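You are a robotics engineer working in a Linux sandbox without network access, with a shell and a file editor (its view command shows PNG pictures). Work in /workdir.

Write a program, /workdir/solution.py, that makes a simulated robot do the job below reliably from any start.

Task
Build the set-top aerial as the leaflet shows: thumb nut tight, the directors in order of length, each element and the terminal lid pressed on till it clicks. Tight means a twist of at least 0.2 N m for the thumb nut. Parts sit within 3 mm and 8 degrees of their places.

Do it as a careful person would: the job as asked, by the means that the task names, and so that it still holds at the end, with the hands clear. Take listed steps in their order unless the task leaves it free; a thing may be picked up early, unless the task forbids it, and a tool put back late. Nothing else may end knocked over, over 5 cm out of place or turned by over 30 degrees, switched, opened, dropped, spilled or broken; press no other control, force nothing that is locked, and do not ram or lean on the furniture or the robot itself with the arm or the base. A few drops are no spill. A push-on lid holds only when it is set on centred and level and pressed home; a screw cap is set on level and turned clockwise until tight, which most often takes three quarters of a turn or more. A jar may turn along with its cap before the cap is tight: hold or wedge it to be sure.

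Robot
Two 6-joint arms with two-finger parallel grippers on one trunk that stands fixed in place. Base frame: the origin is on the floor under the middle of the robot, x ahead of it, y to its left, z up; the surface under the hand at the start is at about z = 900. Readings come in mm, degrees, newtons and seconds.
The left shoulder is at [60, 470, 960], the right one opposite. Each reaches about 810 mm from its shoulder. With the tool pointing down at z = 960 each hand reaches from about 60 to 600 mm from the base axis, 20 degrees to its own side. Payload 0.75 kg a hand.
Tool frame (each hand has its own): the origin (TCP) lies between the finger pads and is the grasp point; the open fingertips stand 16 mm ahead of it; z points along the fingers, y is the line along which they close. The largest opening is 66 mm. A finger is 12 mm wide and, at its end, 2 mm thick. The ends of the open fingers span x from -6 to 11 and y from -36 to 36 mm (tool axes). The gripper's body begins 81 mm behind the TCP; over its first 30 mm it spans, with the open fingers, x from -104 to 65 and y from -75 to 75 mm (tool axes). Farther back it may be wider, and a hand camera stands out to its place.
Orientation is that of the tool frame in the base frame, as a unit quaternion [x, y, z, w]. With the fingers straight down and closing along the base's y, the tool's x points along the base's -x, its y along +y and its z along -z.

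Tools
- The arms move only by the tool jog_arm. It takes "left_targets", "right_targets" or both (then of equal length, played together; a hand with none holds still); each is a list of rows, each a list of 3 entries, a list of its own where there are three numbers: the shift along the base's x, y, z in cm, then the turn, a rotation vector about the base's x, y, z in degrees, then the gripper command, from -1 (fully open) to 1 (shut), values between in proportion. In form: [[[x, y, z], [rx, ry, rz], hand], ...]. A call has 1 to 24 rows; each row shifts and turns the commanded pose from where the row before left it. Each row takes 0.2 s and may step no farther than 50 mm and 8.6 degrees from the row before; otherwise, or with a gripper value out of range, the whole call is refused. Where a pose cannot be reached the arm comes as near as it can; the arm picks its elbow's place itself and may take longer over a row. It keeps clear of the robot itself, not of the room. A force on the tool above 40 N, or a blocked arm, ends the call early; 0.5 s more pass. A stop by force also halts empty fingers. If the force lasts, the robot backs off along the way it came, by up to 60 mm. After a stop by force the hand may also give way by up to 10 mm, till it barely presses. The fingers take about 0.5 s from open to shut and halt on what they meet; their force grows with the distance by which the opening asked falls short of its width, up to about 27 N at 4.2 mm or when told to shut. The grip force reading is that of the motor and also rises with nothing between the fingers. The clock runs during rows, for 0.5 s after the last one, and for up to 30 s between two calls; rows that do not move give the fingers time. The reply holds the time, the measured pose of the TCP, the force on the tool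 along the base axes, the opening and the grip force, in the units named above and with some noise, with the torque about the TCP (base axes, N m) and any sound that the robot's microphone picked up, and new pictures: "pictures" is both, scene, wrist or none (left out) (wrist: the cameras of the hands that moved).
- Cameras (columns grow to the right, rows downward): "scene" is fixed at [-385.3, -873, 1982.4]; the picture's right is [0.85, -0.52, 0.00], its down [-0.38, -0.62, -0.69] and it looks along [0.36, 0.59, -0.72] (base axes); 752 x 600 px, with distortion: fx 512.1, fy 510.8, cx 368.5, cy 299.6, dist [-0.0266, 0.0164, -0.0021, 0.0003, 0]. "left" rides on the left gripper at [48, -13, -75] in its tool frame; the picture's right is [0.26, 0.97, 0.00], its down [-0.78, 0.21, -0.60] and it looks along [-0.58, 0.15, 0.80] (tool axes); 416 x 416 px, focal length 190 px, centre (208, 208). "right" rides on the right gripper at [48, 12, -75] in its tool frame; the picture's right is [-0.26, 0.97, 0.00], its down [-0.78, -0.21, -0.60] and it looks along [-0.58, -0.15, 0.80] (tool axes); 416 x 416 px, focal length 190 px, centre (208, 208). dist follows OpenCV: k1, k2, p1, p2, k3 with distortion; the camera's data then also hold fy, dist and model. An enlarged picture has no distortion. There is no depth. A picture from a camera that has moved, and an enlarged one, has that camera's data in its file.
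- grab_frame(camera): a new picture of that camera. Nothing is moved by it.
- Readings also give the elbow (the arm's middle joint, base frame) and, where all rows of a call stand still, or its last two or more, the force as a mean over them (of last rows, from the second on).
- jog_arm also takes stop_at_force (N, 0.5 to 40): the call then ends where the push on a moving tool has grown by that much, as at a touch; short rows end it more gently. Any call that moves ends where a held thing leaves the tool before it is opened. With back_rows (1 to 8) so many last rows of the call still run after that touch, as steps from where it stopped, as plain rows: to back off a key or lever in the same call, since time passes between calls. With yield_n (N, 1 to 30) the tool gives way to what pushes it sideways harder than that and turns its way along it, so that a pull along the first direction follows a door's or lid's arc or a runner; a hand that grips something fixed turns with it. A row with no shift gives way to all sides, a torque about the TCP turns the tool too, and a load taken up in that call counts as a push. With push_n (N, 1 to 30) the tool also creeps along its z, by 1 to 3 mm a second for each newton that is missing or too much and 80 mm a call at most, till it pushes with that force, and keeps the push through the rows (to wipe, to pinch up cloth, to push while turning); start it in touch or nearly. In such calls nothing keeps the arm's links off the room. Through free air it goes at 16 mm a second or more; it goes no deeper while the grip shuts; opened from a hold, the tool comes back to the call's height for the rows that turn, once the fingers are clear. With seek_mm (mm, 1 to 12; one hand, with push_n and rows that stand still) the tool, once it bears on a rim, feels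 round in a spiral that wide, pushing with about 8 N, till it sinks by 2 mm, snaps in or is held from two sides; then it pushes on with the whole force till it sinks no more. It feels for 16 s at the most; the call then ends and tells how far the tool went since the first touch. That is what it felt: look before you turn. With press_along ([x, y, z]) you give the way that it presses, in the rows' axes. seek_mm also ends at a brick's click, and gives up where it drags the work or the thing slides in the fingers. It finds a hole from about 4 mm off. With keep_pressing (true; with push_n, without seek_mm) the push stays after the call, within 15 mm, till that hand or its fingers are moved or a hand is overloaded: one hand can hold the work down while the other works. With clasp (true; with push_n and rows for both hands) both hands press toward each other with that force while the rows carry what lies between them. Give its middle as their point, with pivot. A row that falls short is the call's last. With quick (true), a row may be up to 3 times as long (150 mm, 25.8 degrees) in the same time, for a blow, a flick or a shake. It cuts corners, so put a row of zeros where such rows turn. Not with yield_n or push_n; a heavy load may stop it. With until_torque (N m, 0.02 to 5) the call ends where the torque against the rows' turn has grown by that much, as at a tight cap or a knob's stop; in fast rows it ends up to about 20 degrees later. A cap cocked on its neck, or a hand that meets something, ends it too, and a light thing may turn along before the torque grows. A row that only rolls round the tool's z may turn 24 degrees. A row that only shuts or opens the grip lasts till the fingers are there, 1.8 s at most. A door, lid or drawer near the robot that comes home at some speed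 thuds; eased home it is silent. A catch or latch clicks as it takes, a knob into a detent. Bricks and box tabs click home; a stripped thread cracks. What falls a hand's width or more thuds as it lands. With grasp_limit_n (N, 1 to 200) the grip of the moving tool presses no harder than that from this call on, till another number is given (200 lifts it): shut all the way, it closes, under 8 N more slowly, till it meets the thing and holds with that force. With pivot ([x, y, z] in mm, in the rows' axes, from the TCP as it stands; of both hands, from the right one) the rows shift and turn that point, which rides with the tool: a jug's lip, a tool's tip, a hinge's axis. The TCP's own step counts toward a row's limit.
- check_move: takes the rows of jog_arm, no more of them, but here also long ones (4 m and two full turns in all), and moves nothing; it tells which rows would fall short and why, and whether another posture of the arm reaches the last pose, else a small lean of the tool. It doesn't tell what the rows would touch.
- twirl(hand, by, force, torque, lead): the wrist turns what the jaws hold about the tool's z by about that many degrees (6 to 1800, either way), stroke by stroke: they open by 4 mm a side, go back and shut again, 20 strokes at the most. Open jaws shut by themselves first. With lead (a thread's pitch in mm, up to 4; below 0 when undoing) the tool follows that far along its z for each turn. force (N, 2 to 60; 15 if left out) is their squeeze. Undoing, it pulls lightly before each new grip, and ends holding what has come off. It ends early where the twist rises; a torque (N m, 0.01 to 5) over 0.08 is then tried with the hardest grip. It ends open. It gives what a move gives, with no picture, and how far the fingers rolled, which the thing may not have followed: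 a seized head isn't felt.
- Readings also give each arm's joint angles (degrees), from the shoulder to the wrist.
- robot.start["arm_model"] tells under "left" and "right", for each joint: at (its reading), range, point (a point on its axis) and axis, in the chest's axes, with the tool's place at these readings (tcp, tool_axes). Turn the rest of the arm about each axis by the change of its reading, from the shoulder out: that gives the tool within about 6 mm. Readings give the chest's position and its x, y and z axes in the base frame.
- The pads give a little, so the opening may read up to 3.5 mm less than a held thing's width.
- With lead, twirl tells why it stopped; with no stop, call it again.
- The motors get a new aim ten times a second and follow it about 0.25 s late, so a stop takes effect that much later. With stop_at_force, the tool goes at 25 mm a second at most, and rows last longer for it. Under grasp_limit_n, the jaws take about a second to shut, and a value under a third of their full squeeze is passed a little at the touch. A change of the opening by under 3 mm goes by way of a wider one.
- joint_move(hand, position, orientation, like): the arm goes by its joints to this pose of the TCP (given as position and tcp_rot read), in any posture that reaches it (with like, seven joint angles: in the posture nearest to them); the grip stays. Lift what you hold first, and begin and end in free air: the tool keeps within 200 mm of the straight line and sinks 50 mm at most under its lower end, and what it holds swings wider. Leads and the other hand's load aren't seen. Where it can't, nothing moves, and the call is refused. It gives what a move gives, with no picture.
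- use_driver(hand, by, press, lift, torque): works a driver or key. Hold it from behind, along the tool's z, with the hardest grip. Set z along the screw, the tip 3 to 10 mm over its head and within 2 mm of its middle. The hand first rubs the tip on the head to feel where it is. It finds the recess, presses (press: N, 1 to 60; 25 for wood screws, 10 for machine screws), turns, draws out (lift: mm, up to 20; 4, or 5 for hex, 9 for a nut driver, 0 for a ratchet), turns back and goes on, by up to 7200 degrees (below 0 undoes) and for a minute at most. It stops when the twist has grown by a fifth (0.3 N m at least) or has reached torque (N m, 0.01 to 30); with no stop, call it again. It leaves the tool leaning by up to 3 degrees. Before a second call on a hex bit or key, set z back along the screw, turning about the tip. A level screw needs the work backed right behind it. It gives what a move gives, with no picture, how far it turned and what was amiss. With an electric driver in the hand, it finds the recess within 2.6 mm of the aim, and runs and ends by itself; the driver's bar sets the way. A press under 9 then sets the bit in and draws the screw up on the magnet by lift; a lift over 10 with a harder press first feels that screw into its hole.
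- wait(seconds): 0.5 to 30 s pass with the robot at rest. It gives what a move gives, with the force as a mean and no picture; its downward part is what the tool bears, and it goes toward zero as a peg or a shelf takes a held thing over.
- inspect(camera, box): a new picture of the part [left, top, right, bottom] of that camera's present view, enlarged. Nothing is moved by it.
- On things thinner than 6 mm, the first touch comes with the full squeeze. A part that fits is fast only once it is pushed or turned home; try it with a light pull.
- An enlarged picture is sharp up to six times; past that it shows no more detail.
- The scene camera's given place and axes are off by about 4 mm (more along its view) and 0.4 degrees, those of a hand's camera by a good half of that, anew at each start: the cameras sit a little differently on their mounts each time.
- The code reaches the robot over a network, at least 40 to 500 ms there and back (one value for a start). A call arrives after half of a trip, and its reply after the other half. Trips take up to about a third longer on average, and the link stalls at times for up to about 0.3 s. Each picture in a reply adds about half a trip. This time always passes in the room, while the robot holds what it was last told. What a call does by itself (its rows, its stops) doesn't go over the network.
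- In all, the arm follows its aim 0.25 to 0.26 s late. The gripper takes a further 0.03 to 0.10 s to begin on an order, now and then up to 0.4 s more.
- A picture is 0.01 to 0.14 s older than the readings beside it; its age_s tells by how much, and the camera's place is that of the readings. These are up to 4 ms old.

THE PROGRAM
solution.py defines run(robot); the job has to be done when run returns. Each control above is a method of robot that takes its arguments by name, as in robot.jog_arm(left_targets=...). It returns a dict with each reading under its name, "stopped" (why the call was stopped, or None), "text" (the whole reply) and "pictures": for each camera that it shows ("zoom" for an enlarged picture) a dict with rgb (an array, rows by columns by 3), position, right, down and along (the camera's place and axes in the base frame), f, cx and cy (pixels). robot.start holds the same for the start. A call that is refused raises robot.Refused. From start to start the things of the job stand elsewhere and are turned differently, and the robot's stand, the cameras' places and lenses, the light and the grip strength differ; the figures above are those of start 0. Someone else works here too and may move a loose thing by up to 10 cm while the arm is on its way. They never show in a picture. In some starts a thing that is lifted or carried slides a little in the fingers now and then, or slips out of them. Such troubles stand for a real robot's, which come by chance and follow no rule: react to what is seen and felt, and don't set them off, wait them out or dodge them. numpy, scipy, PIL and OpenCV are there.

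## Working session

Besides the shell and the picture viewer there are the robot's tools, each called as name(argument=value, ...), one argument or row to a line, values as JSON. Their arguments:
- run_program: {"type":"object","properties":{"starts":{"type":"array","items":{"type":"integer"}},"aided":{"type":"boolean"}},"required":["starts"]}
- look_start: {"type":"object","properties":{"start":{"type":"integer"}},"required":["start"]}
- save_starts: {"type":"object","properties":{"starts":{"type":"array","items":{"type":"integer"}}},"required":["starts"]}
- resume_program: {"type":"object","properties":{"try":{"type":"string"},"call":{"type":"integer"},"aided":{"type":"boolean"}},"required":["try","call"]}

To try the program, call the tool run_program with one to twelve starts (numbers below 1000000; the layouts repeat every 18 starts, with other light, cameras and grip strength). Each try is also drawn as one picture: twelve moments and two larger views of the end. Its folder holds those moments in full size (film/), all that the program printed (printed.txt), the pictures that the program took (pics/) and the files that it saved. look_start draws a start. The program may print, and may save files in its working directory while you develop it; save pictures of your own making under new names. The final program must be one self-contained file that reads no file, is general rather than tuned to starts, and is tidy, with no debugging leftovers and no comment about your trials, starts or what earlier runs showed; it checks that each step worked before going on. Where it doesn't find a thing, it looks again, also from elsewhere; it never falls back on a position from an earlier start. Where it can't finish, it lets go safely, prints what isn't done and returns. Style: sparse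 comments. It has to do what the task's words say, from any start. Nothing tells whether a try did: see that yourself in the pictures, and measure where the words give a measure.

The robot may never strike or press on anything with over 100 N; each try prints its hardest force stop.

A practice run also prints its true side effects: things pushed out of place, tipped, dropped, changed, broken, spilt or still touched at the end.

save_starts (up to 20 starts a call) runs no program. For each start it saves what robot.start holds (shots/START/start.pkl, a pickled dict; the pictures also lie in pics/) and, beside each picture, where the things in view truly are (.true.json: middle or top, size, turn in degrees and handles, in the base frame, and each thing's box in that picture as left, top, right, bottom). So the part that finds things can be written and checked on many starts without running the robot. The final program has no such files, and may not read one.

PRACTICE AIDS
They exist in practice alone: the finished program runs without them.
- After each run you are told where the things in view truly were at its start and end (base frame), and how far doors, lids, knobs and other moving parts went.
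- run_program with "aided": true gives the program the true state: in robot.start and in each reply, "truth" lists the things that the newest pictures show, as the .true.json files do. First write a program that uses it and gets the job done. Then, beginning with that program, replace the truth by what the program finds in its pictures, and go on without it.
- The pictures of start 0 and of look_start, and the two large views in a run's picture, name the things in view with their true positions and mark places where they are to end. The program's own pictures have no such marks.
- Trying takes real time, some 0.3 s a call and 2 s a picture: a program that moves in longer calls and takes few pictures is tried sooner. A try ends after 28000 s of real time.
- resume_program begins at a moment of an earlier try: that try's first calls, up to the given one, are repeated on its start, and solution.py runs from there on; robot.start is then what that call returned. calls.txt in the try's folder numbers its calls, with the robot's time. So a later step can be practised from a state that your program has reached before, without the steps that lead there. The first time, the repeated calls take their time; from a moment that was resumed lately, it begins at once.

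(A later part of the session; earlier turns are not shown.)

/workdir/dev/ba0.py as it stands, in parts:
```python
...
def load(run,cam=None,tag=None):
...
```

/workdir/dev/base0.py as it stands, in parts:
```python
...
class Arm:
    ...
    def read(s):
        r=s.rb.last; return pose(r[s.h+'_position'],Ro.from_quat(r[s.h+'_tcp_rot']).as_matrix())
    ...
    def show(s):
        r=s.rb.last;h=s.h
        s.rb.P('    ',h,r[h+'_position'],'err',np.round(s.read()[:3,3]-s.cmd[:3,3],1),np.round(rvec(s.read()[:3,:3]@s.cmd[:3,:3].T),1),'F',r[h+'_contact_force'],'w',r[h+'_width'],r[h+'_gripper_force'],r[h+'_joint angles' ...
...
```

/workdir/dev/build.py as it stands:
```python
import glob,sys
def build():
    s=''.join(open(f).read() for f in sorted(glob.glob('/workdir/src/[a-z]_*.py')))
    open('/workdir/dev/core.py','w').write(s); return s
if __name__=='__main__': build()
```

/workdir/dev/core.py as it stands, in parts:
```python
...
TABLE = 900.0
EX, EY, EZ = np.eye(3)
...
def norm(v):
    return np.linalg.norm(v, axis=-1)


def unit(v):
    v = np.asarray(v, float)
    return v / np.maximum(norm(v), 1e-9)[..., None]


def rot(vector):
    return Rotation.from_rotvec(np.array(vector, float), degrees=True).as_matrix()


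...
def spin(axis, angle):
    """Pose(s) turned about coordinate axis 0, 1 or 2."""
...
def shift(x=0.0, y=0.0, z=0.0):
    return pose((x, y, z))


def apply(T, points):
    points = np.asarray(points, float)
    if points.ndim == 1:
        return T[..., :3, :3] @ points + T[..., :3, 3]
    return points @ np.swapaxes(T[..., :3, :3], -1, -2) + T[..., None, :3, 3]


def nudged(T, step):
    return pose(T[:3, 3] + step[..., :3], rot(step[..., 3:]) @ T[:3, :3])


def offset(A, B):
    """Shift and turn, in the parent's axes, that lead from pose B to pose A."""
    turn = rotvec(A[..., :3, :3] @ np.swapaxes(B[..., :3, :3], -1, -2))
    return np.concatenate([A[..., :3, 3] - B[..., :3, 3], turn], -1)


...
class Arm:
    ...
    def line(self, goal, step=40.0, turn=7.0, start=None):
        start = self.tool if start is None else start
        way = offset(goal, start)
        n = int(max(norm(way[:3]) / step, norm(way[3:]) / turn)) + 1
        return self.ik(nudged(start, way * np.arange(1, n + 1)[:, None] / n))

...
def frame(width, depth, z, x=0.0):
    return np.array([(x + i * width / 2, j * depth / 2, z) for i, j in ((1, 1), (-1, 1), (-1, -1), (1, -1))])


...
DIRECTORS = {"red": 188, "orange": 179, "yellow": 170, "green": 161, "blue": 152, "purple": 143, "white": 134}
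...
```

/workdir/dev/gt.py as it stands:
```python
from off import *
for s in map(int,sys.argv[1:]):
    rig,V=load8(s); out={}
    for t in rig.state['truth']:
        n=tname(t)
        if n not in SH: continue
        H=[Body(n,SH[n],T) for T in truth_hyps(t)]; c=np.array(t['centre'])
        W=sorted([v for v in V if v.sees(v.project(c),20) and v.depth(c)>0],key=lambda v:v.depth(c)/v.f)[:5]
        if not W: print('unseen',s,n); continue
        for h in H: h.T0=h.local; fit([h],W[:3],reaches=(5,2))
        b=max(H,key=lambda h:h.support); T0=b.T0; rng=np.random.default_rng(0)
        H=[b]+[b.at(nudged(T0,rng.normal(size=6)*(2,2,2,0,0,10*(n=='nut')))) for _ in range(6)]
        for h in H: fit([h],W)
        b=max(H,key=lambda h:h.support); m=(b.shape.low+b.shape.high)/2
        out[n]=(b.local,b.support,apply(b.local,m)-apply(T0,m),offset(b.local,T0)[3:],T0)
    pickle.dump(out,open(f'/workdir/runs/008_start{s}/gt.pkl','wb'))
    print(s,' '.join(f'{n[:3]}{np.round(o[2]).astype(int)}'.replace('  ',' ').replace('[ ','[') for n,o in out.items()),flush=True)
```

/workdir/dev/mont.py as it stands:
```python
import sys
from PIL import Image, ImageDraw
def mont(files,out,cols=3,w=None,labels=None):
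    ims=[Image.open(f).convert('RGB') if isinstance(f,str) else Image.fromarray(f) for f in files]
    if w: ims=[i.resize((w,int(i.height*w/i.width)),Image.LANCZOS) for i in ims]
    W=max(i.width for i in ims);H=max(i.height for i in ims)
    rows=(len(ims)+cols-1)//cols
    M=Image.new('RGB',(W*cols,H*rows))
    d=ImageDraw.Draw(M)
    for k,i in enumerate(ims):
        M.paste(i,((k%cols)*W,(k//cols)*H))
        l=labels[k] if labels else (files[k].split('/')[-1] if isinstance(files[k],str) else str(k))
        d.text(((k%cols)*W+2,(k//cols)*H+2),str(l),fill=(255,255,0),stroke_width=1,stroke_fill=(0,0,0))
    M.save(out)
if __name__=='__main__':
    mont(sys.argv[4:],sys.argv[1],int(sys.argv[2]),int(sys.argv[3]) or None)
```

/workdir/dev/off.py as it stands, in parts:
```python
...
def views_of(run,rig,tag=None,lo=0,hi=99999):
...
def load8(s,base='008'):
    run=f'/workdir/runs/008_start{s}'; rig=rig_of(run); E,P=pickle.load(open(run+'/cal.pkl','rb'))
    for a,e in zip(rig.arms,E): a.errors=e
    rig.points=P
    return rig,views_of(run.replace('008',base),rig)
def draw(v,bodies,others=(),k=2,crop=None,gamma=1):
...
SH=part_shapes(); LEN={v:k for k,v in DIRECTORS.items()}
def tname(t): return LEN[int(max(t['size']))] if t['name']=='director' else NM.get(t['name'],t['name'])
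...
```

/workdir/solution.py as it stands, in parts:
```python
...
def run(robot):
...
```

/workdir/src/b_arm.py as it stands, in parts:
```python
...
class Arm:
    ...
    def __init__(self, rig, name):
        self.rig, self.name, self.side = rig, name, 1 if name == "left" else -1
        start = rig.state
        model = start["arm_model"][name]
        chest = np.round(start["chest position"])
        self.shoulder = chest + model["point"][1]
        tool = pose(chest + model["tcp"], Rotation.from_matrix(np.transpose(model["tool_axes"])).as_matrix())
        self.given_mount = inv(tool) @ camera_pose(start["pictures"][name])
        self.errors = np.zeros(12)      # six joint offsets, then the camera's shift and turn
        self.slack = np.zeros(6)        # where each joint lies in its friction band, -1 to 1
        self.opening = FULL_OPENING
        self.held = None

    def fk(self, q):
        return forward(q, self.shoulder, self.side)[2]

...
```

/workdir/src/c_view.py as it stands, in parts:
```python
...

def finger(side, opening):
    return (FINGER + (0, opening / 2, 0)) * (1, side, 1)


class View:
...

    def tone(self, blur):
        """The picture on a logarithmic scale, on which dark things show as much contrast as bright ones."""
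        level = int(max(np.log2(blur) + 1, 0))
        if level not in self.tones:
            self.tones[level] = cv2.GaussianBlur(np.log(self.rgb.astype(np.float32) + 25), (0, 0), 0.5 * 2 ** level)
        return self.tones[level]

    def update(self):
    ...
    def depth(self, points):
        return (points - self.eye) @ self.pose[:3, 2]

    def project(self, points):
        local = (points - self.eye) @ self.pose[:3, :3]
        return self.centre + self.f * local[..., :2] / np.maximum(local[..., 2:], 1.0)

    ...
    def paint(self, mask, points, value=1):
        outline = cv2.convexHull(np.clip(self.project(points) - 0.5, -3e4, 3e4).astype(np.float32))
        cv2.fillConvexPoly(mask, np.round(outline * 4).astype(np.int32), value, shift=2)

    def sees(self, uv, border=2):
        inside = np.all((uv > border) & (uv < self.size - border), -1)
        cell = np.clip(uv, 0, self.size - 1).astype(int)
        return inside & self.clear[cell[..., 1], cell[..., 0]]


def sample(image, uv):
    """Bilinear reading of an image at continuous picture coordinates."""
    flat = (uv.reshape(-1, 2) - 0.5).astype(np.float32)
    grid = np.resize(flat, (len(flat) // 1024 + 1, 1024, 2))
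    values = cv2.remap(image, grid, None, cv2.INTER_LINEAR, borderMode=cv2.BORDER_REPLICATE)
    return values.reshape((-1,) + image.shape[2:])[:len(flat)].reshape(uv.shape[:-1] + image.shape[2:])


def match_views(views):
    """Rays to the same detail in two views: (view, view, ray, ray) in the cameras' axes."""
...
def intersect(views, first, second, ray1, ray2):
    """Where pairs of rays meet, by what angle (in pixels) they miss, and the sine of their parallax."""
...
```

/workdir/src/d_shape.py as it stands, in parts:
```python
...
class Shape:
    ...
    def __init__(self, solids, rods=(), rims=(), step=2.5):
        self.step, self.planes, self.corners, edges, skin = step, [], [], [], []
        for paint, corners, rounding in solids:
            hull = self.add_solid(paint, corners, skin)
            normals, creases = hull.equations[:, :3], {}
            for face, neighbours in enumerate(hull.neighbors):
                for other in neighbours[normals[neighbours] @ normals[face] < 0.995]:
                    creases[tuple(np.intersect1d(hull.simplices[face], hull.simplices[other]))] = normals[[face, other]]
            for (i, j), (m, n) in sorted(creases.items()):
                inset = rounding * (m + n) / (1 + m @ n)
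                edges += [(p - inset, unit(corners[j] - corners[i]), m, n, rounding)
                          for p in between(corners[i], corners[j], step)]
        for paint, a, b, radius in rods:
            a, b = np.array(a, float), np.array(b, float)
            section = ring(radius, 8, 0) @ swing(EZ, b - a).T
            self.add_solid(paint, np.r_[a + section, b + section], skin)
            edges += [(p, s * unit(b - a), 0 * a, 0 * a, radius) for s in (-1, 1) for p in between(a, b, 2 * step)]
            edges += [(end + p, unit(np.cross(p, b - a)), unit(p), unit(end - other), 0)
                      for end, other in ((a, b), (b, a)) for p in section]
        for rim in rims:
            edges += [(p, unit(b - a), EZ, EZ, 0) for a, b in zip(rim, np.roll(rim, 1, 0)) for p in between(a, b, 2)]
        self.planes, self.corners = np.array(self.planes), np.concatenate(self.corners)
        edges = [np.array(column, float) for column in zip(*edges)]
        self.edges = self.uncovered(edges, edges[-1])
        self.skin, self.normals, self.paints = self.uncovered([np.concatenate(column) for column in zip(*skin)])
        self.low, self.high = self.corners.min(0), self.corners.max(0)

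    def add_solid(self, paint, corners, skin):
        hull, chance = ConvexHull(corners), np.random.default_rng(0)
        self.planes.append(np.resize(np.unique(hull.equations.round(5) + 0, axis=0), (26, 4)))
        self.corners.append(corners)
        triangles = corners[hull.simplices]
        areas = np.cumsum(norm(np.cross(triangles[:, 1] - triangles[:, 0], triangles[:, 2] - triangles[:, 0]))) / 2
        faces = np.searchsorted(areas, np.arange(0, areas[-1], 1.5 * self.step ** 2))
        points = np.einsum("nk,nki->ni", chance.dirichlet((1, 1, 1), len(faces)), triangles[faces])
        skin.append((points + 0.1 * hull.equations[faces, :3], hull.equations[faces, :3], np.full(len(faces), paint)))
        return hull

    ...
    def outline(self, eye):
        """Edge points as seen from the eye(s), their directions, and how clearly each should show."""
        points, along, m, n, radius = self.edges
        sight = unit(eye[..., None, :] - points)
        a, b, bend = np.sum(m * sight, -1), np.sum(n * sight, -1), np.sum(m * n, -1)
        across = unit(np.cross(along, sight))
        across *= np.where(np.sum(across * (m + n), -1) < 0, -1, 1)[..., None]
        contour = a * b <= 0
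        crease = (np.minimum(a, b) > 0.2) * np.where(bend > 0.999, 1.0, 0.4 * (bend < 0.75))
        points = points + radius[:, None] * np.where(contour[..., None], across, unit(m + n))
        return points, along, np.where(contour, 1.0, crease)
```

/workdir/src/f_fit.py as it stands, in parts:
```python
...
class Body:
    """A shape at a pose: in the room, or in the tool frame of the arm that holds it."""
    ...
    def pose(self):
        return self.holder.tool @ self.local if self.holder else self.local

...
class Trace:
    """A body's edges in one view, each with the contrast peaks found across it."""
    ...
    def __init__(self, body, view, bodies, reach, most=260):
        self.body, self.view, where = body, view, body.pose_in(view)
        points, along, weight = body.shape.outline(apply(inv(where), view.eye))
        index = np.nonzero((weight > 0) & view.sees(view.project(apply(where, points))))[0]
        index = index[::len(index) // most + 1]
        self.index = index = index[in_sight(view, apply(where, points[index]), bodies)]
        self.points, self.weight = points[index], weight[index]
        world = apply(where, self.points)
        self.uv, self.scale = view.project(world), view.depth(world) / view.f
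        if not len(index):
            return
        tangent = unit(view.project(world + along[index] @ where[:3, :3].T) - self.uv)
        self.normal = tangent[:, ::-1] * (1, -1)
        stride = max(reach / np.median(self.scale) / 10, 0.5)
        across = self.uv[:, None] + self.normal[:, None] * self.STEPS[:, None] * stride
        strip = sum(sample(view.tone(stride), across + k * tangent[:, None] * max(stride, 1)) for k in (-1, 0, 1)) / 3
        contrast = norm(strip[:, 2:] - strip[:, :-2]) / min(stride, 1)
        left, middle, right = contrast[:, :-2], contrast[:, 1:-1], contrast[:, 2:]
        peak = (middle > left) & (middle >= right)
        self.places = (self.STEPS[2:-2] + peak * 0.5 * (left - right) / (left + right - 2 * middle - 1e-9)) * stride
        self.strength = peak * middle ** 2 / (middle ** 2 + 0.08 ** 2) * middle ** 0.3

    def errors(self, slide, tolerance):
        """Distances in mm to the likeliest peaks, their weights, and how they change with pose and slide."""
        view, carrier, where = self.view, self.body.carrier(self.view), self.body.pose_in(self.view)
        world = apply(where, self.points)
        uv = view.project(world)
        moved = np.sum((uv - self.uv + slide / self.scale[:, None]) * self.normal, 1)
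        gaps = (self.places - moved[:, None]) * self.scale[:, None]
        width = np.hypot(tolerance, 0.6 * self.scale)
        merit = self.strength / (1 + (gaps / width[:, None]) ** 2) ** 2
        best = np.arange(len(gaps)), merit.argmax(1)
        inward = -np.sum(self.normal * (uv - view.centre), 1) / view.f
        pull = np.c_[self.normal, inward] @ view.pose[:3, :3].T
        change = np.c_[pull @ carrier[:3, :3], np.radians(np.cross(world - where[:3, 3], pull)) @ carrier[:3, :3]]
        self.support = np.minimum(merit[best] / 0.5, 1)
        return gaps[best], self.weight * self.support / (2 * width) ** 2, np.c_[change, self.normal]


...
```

```bash
cd /workdir; python - <<'E'
s=open('src/c_view.py').read()
s=s.replace('''        """The picture on a logarithmic scale, on which dark things show as much contrast as bright ones."""
        level = int(max(np.log2(blur) + 1, 0))
        if level not in self.tones:
            self.tones[level] = cv2.GaussianBlur(np.log(self.rgb.astype(np.float32) + 25), (0, 0), 0.5 * 2 ** level)
        return self.tones[level]
''','''        """Logarithmic lightness, warmth and greenness, relative to the table's."""
        level = int(max(np.log2(blur) + 1, 0))
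        if level not in self.tones:
            tone = np.log(self.rgb.astype(np.float32) + 25) @ TONE_AXES.T
            self.tones[level] = cv2.GaussianBlur(tone, (0, 0), 0.5 * 2 ** level)
        return sample(self.tones[level], uv) - self.arm.table_tone
''').replace("def tone(self, blur):","def tone(self, uv, blur=0.5):")
s=s.replace('''

def finger(''','''
TONE_AXES = np.float32([(1 / 3, 1 / 3, 1 / 3), (1, 0, -1), (-0.5, 1, -0.5)])
PAINTS = {  # usual tone, and how far it varies
    "red": (-0.6, 0.55, -0.31, 0.75, 0.25, 0.12), "orange": (-0.45, 0.72, -0.04, 0.7, 0.33, 0.08),
    "yellow": (-0.4, 0.74, 0.27, 0.7, 0.33, 0.13), "green": (-0.6, -0.25, 0.36, 0.75, 0.22, 0.18),
    "blue": (-0.5, -0.87, -0.11, 0.7, 0.4, 0.09), "purple": (-0.5, -0.36, -0.4, 0.7, 0.18, 0.18),
    "white": (-0.05, -0.17, -0.03, 0.7, 0.07, 0.05), "metal": (0.05, -0.22, -0.04, 0.7, 0.1, 0.05),
    "grey": (-0.35, -0.24, -0.045, 0.4, 0.08, 0.05), "slate": (-0.95, -0.24, -0.05, 0.45, 0.1, 0.06),
    "black": (-1.3, -0.19, -0.04, 0.6, 0.14, 0.06), "brass": (-0.35, 0.72, 0.21, 0.8, 0.35, 0.12),
    "tube": (-0.25, -0.08, -0.02, 0.5, 0.17, 0.05), "wood": (-0.2, 0.08, -0.01, 0.7, 0.12, 0.05)}


def likeness(tone, paint):
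    return 1 / (1 + np.sum(((tone - paint[..., :3]) / paint[..., 3:]) ** 2, -1) ** 2)


def finger(''',1)
s+='''

def balance(arm, views):
    spots = np.array(list(itertools.product(range(300, 620, 8), range(-600, 500, 8), [TABLE])))
    tones = np.concatenate([v.tone(v.project(spots))[v.sees(v.project(spots)) & (norm(spots - v.eye) < 500)]
                            for v in views if v.arm is arm]) + arm.table_tone
    arm.table_tone = np.median(tones[tones[:, 0] > np.percentile(tones[:, 0], 15)], 0)
'''
open('src/c_view.py','w').write(s)
s=open('src/b_arm.py').read()
s=s.replace("        self.held = None\n","        self.held = None\n        self.table_tone = np.zeros(3, np.float32)\n")
open('src/b_arm.py','w').write(s)
s=open('src/e_parts.py').read().replace('"pale"','"white"'); open('src/e_parts.py','w').write(s)
s=open('src/d_shape.py').read()
s=s.replace("m, n, rounding)","m, n, rounding, PAINTS[paint])")
s=s.replace("edges += [(p, s * unit(b - a), 0 * a, 0 * a, radius) for s","edges += [(p, s * unit(b - a), 0 * a, 0 * a, radius, PAINTS[paint])\n                      for s")
s=s.replace("unit(end - other), 0)","unit(end - other), 0, PAINTS[paint])")
s=s.replace("edges += [(p, unit(b - a), EZ, EZ, 0) for a","edges += [(p, unit(b - a), EZ, EZ, 0, PAINTS[solids[0][0]])\n                      for a")
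s=s.replace("edges[-1])","edges[4])")
s=s.replace("hull.equations[faces, :3], np.full(len(faces), paint)))","hull.equations[faces, :3], [PAINTS[paint]] * len(faces)))")
s=s.replace("points, along, m, n, radius = self.edges","points, along, m, n, radius, _ = self.edges")
s=s.replace('''        across *= np.where(np.sum(across * (m + n), -1) < 0, -1, 1)[..., None]
''','''        outward = np.where(np.sum(across * (m + n), -1) < 0, -1, 1)[..., None]
''').replace("across, unit(m + n))","across * outward, unit(m + n))").replace("return points, along, np","return points, along * outward, np").replace("bend > 0.999, 1.0","bend > 0.999, 0.9")
s=s.replace("how clearly each should show.","how clearly each should show (contours: 1).")
open('src/d_shape.py','w').write(s)
s=open('src/f_fit.py').read()
s=s.replace("tangent[:, ::-1] * (1, -1)","tangent[:, ::-1] * (-1, 1)")
s=s.replace("sample(view.tone(stride), across + k * tangent[:, None] * max(stride, 1))","view.tone(across + k * tangent[:, None] * max(stride, 1), stride)")
s=s.replace("norm(strip[:, 2:] - strip[:, :-2])","norm((strip[:, 2:] - strip[:, :-2]) * (1, 1.7, 1.7))")
s=s.replace('''        self.strength = peak * middle ** 2 / (middle ** 2 + 0.08 ** 2) * middle ** 0.3
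''','''        alike = likeness(strip, body.shape.edges[5][index, None])
        inside, outside = alike[:, :-4], alike[:, 4:]
        fitting = np.where(self.weight[:, None] == 1, 0.25 + 0.75 * inside - 0.2 * outside - 0.2 * inside * outside,
                           0.3 + 0.7 * np.maximum(inside, outside))
        self.strength = peak * middle ** 2 / (middle ** 2 + 0.045 ** 2) * middle ** 0.2 * fitting
''').replace("merit[best] / 0.5","merit[best] / 0.6")
open('src/f_fit.py','w').write(s)
s=open('dev/off.py').read()
s=s.replace("    return rig,views_of(run.replace('008',base),rig)","    V=views_of(run,rig)\n    for a in rig.arms: balance(a,[v for v in V if v.f<200])\n    return rig,(V if base=='008' else views_of(run.replace('008',base),rig))")
open('dev/off.py','w').write(s)
E
sed -i "s/'pale'/'white'/g" dev/cad.py
cat > dev/anch.py <<'E'
from off import *
def cam(v,x): # 6 joints, 6 mount, 6 base
    a=v.arm; return pose(a.shoulder+x[12:15],rot(x[15:18]))@pose(-a.shoulder)@a.fk(v.motors+x[:6])@nudged(a.given_mount,x[6:12])
def anchored(s,spread):
    rig,V=load8(s); gt=pickle.load(open(f'/workdir/runs/008_start{s}/gt.pkl','rb')); B=[Body(n,SH[n],g[0]) for n,g in gt.items()]; T0=[g[4] for g in gt.values()]
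    X=np.array([np.r_[a.errors,np.zeros(6)] for a in rig.arms]); Wd=[v for v in V if v.f<200]; m=match_views(Wd); k=abs(intersect(Wd,*m)[1])<2; m=[c[k] for c in m]
    def setx(X):
        for v in V: v.pose=cam(v,X[int(v.arm.side<0)]); v.eye=v.pose[:3,3]
        return intersect(Wd,*m)[1]
    n=36+6*len(B)
    for it,reach in enumerate((8,6,6,5,4,3,2,2)):
        tr={(i,j):Trace(b,v,B,reach,120) for i,b in enumerate(B) for j,v in enumerate(V) if 0<v.depth(b.local[:3,3])/v.f<2.2}
        tr={k:t for k,t in tr.items() if len(t.points)>10}
        for share in (.5,.35,.25):
            Js=np.stack([setx(X+d.reshape(2,18)) for d in np.eye(36)*.01],1); r=setx(X); Js=(Js-r[:,None])/.01; w=1/(1+(r/.25)**2)**2/.25
            st=np.r_[np.tile(spread,2),np.tile([.5,.5,.5,1,1,1] if it>0 else [10]*6,len(B))]**-2.
            H=np.diag(st); g=-st*np.r_[X.ravel(),np.concatenate([offset(b.local,T) for b,T in zip(B,T0)])]
            H[:36,:36]+=Js.T@(Js*w[:,None]); g[:36]-=Js.T@(r*w)
            JV=[np.stack([offset(cam(v,X[int(v.arm.side<0)]+d),v.pose) for d in np.eye(18)*.01],1)/.01 for v in V]
            for (i,j),t in tr.items():
                gap,w,ch=t.errors(np.zeros(2),reach*share); v=V[j]; o=18*int(v.arm.side<0); w=w/max(1,w.sum()*.15**2)
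                C=-np.c_[ch[:,:3],ch[:,3:6]+np.radians(np.cross(B[i].local[:3,3]-v.eye,ch[:,:3]))]@JV[j]
                J=np.c_[C,ch[:,:6]]; k=np.r_[o:o+18,36+6*i:42+6*i]; H[np.ix_(k,k)]+=J.T@(J*w[:,None]); g[k]+=J.T@(gap*w)
            d=np.linalg.solve(H,g); X+=d[:36].reshape(2,18)
            for i,b in enumerate(B): b.local=nudged(b.local,d[36+6*i:42+6*i])
        setx(X)
    print(s,'support',np.round(sum(t.support@t.weight for t in tr.values())/sum(t.weight.sum() for t in tr.values()),3),'sift',np.median(abs(r)).round(3),'resid',np.std([offset(b.local,T)[:3] for b,T in zip(B,T0)],0)); print(X)
    return X,B
if __name__=='__main__':
  for s in map(int,sys.argv[1:]):
    anchored(s,[1,1,1,3,3,3,2,2,2,.25,.25,.25]+[.001]*6)
    anchored(s,[1,1,1,3,3,3,2,2,2,.25,.25,.25,5,5,5,.5,.5,.001])
E
export OMP_NUM_THREADS=1; time ((python dev/gt.py 0 1 2 3 4 5 >/dev/null; python dev/anch.py 0 5) > tmp/c1.txt 2>&1 & (python dev/gt.py 6 7 8 10 13 16 >/dev/null; python dev/anch.py 7 13) > tmp/c2.txt 2>&1; wait); cat tmp/c1.txt tmp/c2.txt
```

```text
0 support 0.406 sift 0.225 resid [0.59 0.36 0.35]
[[ 0.59 -0.9   1.39 -0.39 -2.34  1.65 -0.46  0.16  0.61  0.16 -0.02 -0.01 -0.    0.   -0.    0.    0.   -0.  ]
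 [-0.43  0.23 -0.33  0.15  1.1  -0.   -1.8   0.41  0.34  0.38  0.05 -0.01  0.    0.    0.    0.   -0.   -0.  ]]
0 support 0.458 sift 0.148 resid [0.18 0.27 0.18]
[[ 0.04 -0.32  0.3  -0.25 -1.98  1.21 -1.77  0.74  0.76  0.19  0.11 -0.01 -5.37  0.51  0.47 -0.02  0.23 -0.  ]
 [-0.06 -0.19  0.07  0.12  1.14  0.18 -1.75 -0.36  1.12  0.29  0.02  0.    4.27  0.25 -0.01 -0.    0.06 -0.  ]]
5 support 0.376 sift 0.216 resid [0.56 0.56 0.32]
[[ 1.12  0.55 -0.61 -3.45  0.9  -1.9  -2.49  0.72 -0.   -0.2  -0.09  0.01  0.   -0.    0.   -0.   -0.   -0.  ]
 [-1.24  1.   -1.34  1.99  2.99  1.12 -2.05 -0.24 -3.13  0.32  0.21  0.    0.    0.    0.   -0.   -0.   -0.  ]]
5 support 0.435 sift 0.161 resid [0.23 0.31 0.29]
[[ 1.09  0.11 -0.08 -3.41  0.85 -1.78 -2.73  1.54  1.26 -0.14  0.01  0.    3.15 -2.35  1.54  0.23 -0.01 -0.  ]
 [-0.57  0.09 -0.19  1.99  2.68  1.43 -1.98 -0.24 -0.04  0.28  0.17  0.01  8.84 -2.83  1.63  0.06  0.23 -0.  ]]
7 support 0.275 sift 0.348 resid [0.81 0.36 0.4 ]
[[-1.82  1.01 -1.31  3.01  3.31 -3.35 -0.77  2.84 -1.29 -0.02  0.   -0.01  0.   -0.    0.    0.   -0.    0.  ]
 [ 0.62 -0.57 -0.19  1.93 -2.2  -2.38  3.2  -1.27 -1.83 -0.05  0.    0.01 -0.   -0.   -0.   -0.    0.    0.  ]]
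7 support 0.353 sift 0.179 resid [0.35 0.35 0.19]
[[ -0.86   0.21  -0.48   3.01   3.23  -3.1   -1.06   3.09   0.78  -0.09  -0.    -0.01   8.25   3.38  -1.2   -0.07  -0.07   0.  ]
 [ -0.45  -0.71  -0.33   2.02  -2.73  -2.87   3.16  -0.47  -4.96   0.02   0.07  -0.   -10.17   2.58   2.52  -0.63   0.52  -0.  ]]
13 support 0.399 sift 0.264 resid [0.48 0.49 0.41]
[[-0.17  0.04  0.14 -0.18  0.37  1.94 -0.17 -1.17  2.15  0.2  -0.05  0.    0.    0.    0.   -0.   -0.    0.  ]
 [-1.01  1.52 -1.86  0.7   3.47 -5.94  1.43 -1.42 -1.54 -0.04 -0.23 -0.02  0.    0.    0.   -0.   -0.   -0.  ]]
13 support 0.472 sift 0.158 resid [0.31 0.33 0.4 ]
[[ 0.07 -0.12  0.29 -0.17  0.42  2.   -0.62 -1.01  2.27  0.22 -0.01  0.    2.34  0.89 -1.38 -0.08 -0.15 -0.  ]
 [-0.17  0.32 -0.03  0.76  2.93 -5.47  0.85 -1.04 -1.97 -0.08  0.02 -0.02  9.34 -1.33  0.99 -0.09 -0.36 -0.  ]]
real	1m50.745s
user	3m37.002s
sys	0m0.:00s
```

```bash
cd /workdir; cat > dev/lay.py <<'E'
from off import *
import json
COL=dict(red=(220,0,0),orange=(255,140,0),yellow=(220,200,0),green=(0,170,0),blue=(0,0,255),purple=(150,0,200),white=(120,200,200),foot=(60,60,60),mast=(0,0,0),boom=(130,130,130),nut=(200,150,0),reflector=(0,0,0),dipole=(255,0,255),lid=(0,120,120))
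def px(p): return (np.c_[850-p[:,1],820-p[:,0]]*.33).astype(np.int32)
ims=[]
for s in range(18):
    im=np.full((235,560,3),255,np.uint8); T={}
    for f in glob.glob(f'shots/{s}/pics/*.true.json'):
        for t in json.load(open(f))['things']: T[tname(t)]=t
    for sg in(-1,1): cv2.circle(im,tuple(px(np.array([[60,470*sg]]))[0]),int(520*.33),(200,200,255))
    d=np.array(T['fittings board']['centre'][:2])-(405,-520)
    cv2.line(im,*px(np.array([[220+d[0],850],[220+d[0],-850]])),(150,100,50))
    for c,r in(((440,-755),32),((320,-755),42),((328,-905),90)): cv2.circle(im,tuple(px((c+d)[None])[0]),int(r*.33),(0,200,200))
    cv2.polylines(im,[px(frame(193,420,0)[:,:2]+(711,-390)+d)],1,(0,200,200))
    for n,t in T.items():
        P=apply(shift(*t['centre'])@spin(2,t['yaw']),frame(*(t['size'][:2] if n not in DIRECTORS else (5,max(t['size']))),0))
        cv2.polylines(im,[px(P)],1,COL.get(n,(200,170,120)),1+(t['tilt']>30))
    ims.append(im)
mont(ims,'tmp/a.png',3)
E
python dev/lay.py
```

```text
Traceback (most recent call last):
  File "/workdir/dev/lay.py", line 11, in <module>
    d=np.array(T['fittings board']['centre'][:2])-(405,-520)
               ~^^^^^^^^^^^^^^^^^^
KeyError: 'fittings board'
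```

View /workdir/tmp/a.png

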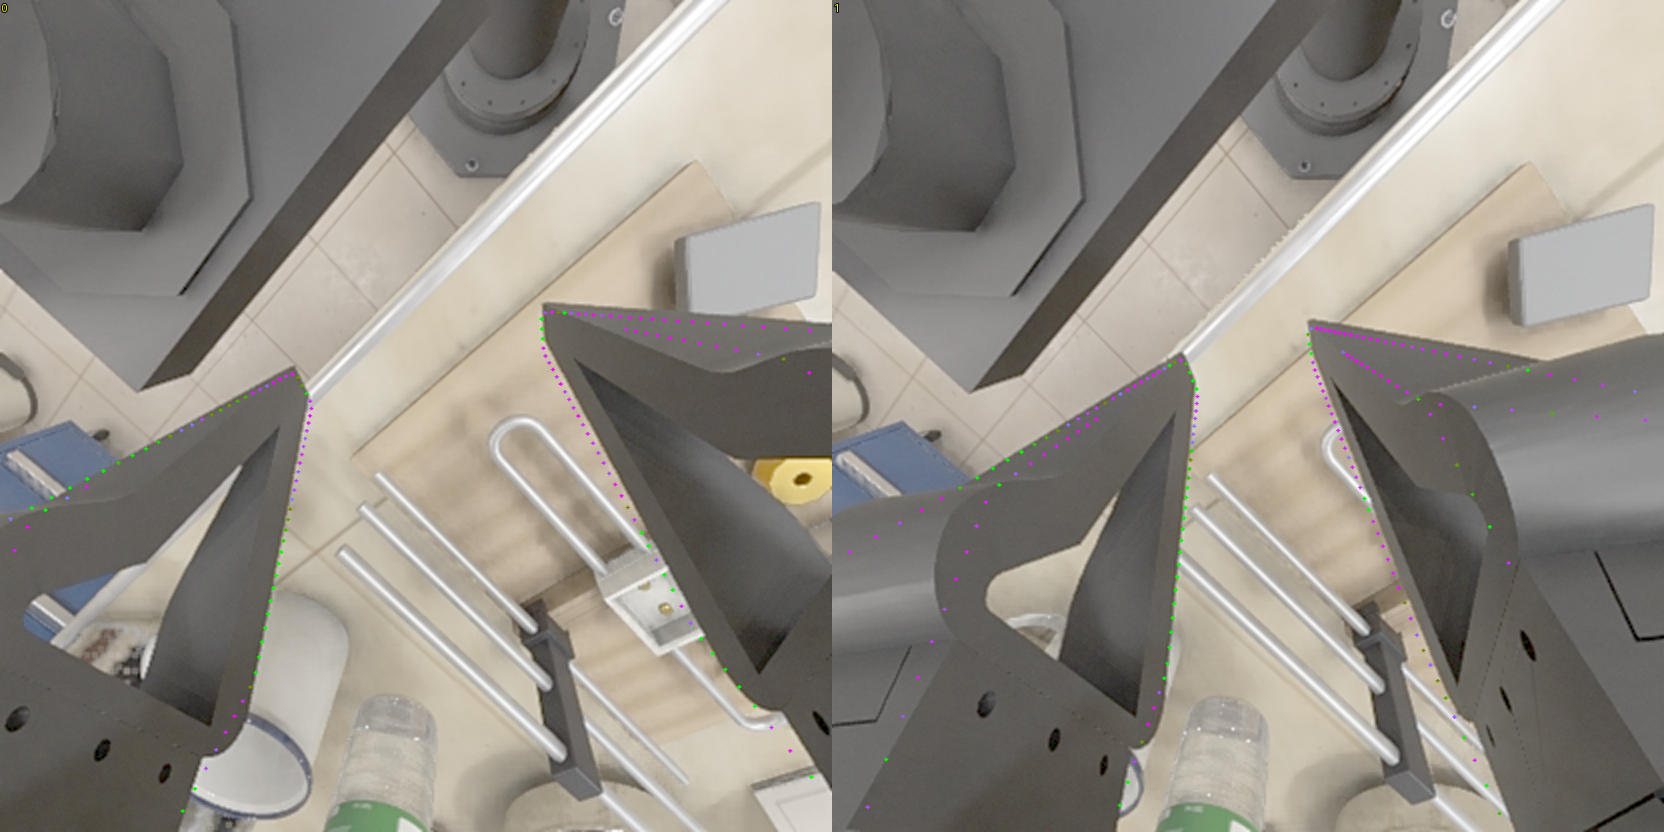

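```bash
cd /workdir; rm -f tmp/a.png; sed -i "s/d=np.array(T\['fittings board'\]\['centre'\]\[:2\])-(405,-520)/d=np.array(T['boom']['centre'][:2])-(275,-155)/" dev/lay.py; python dev/lay.py
```

```text
(no output)
```

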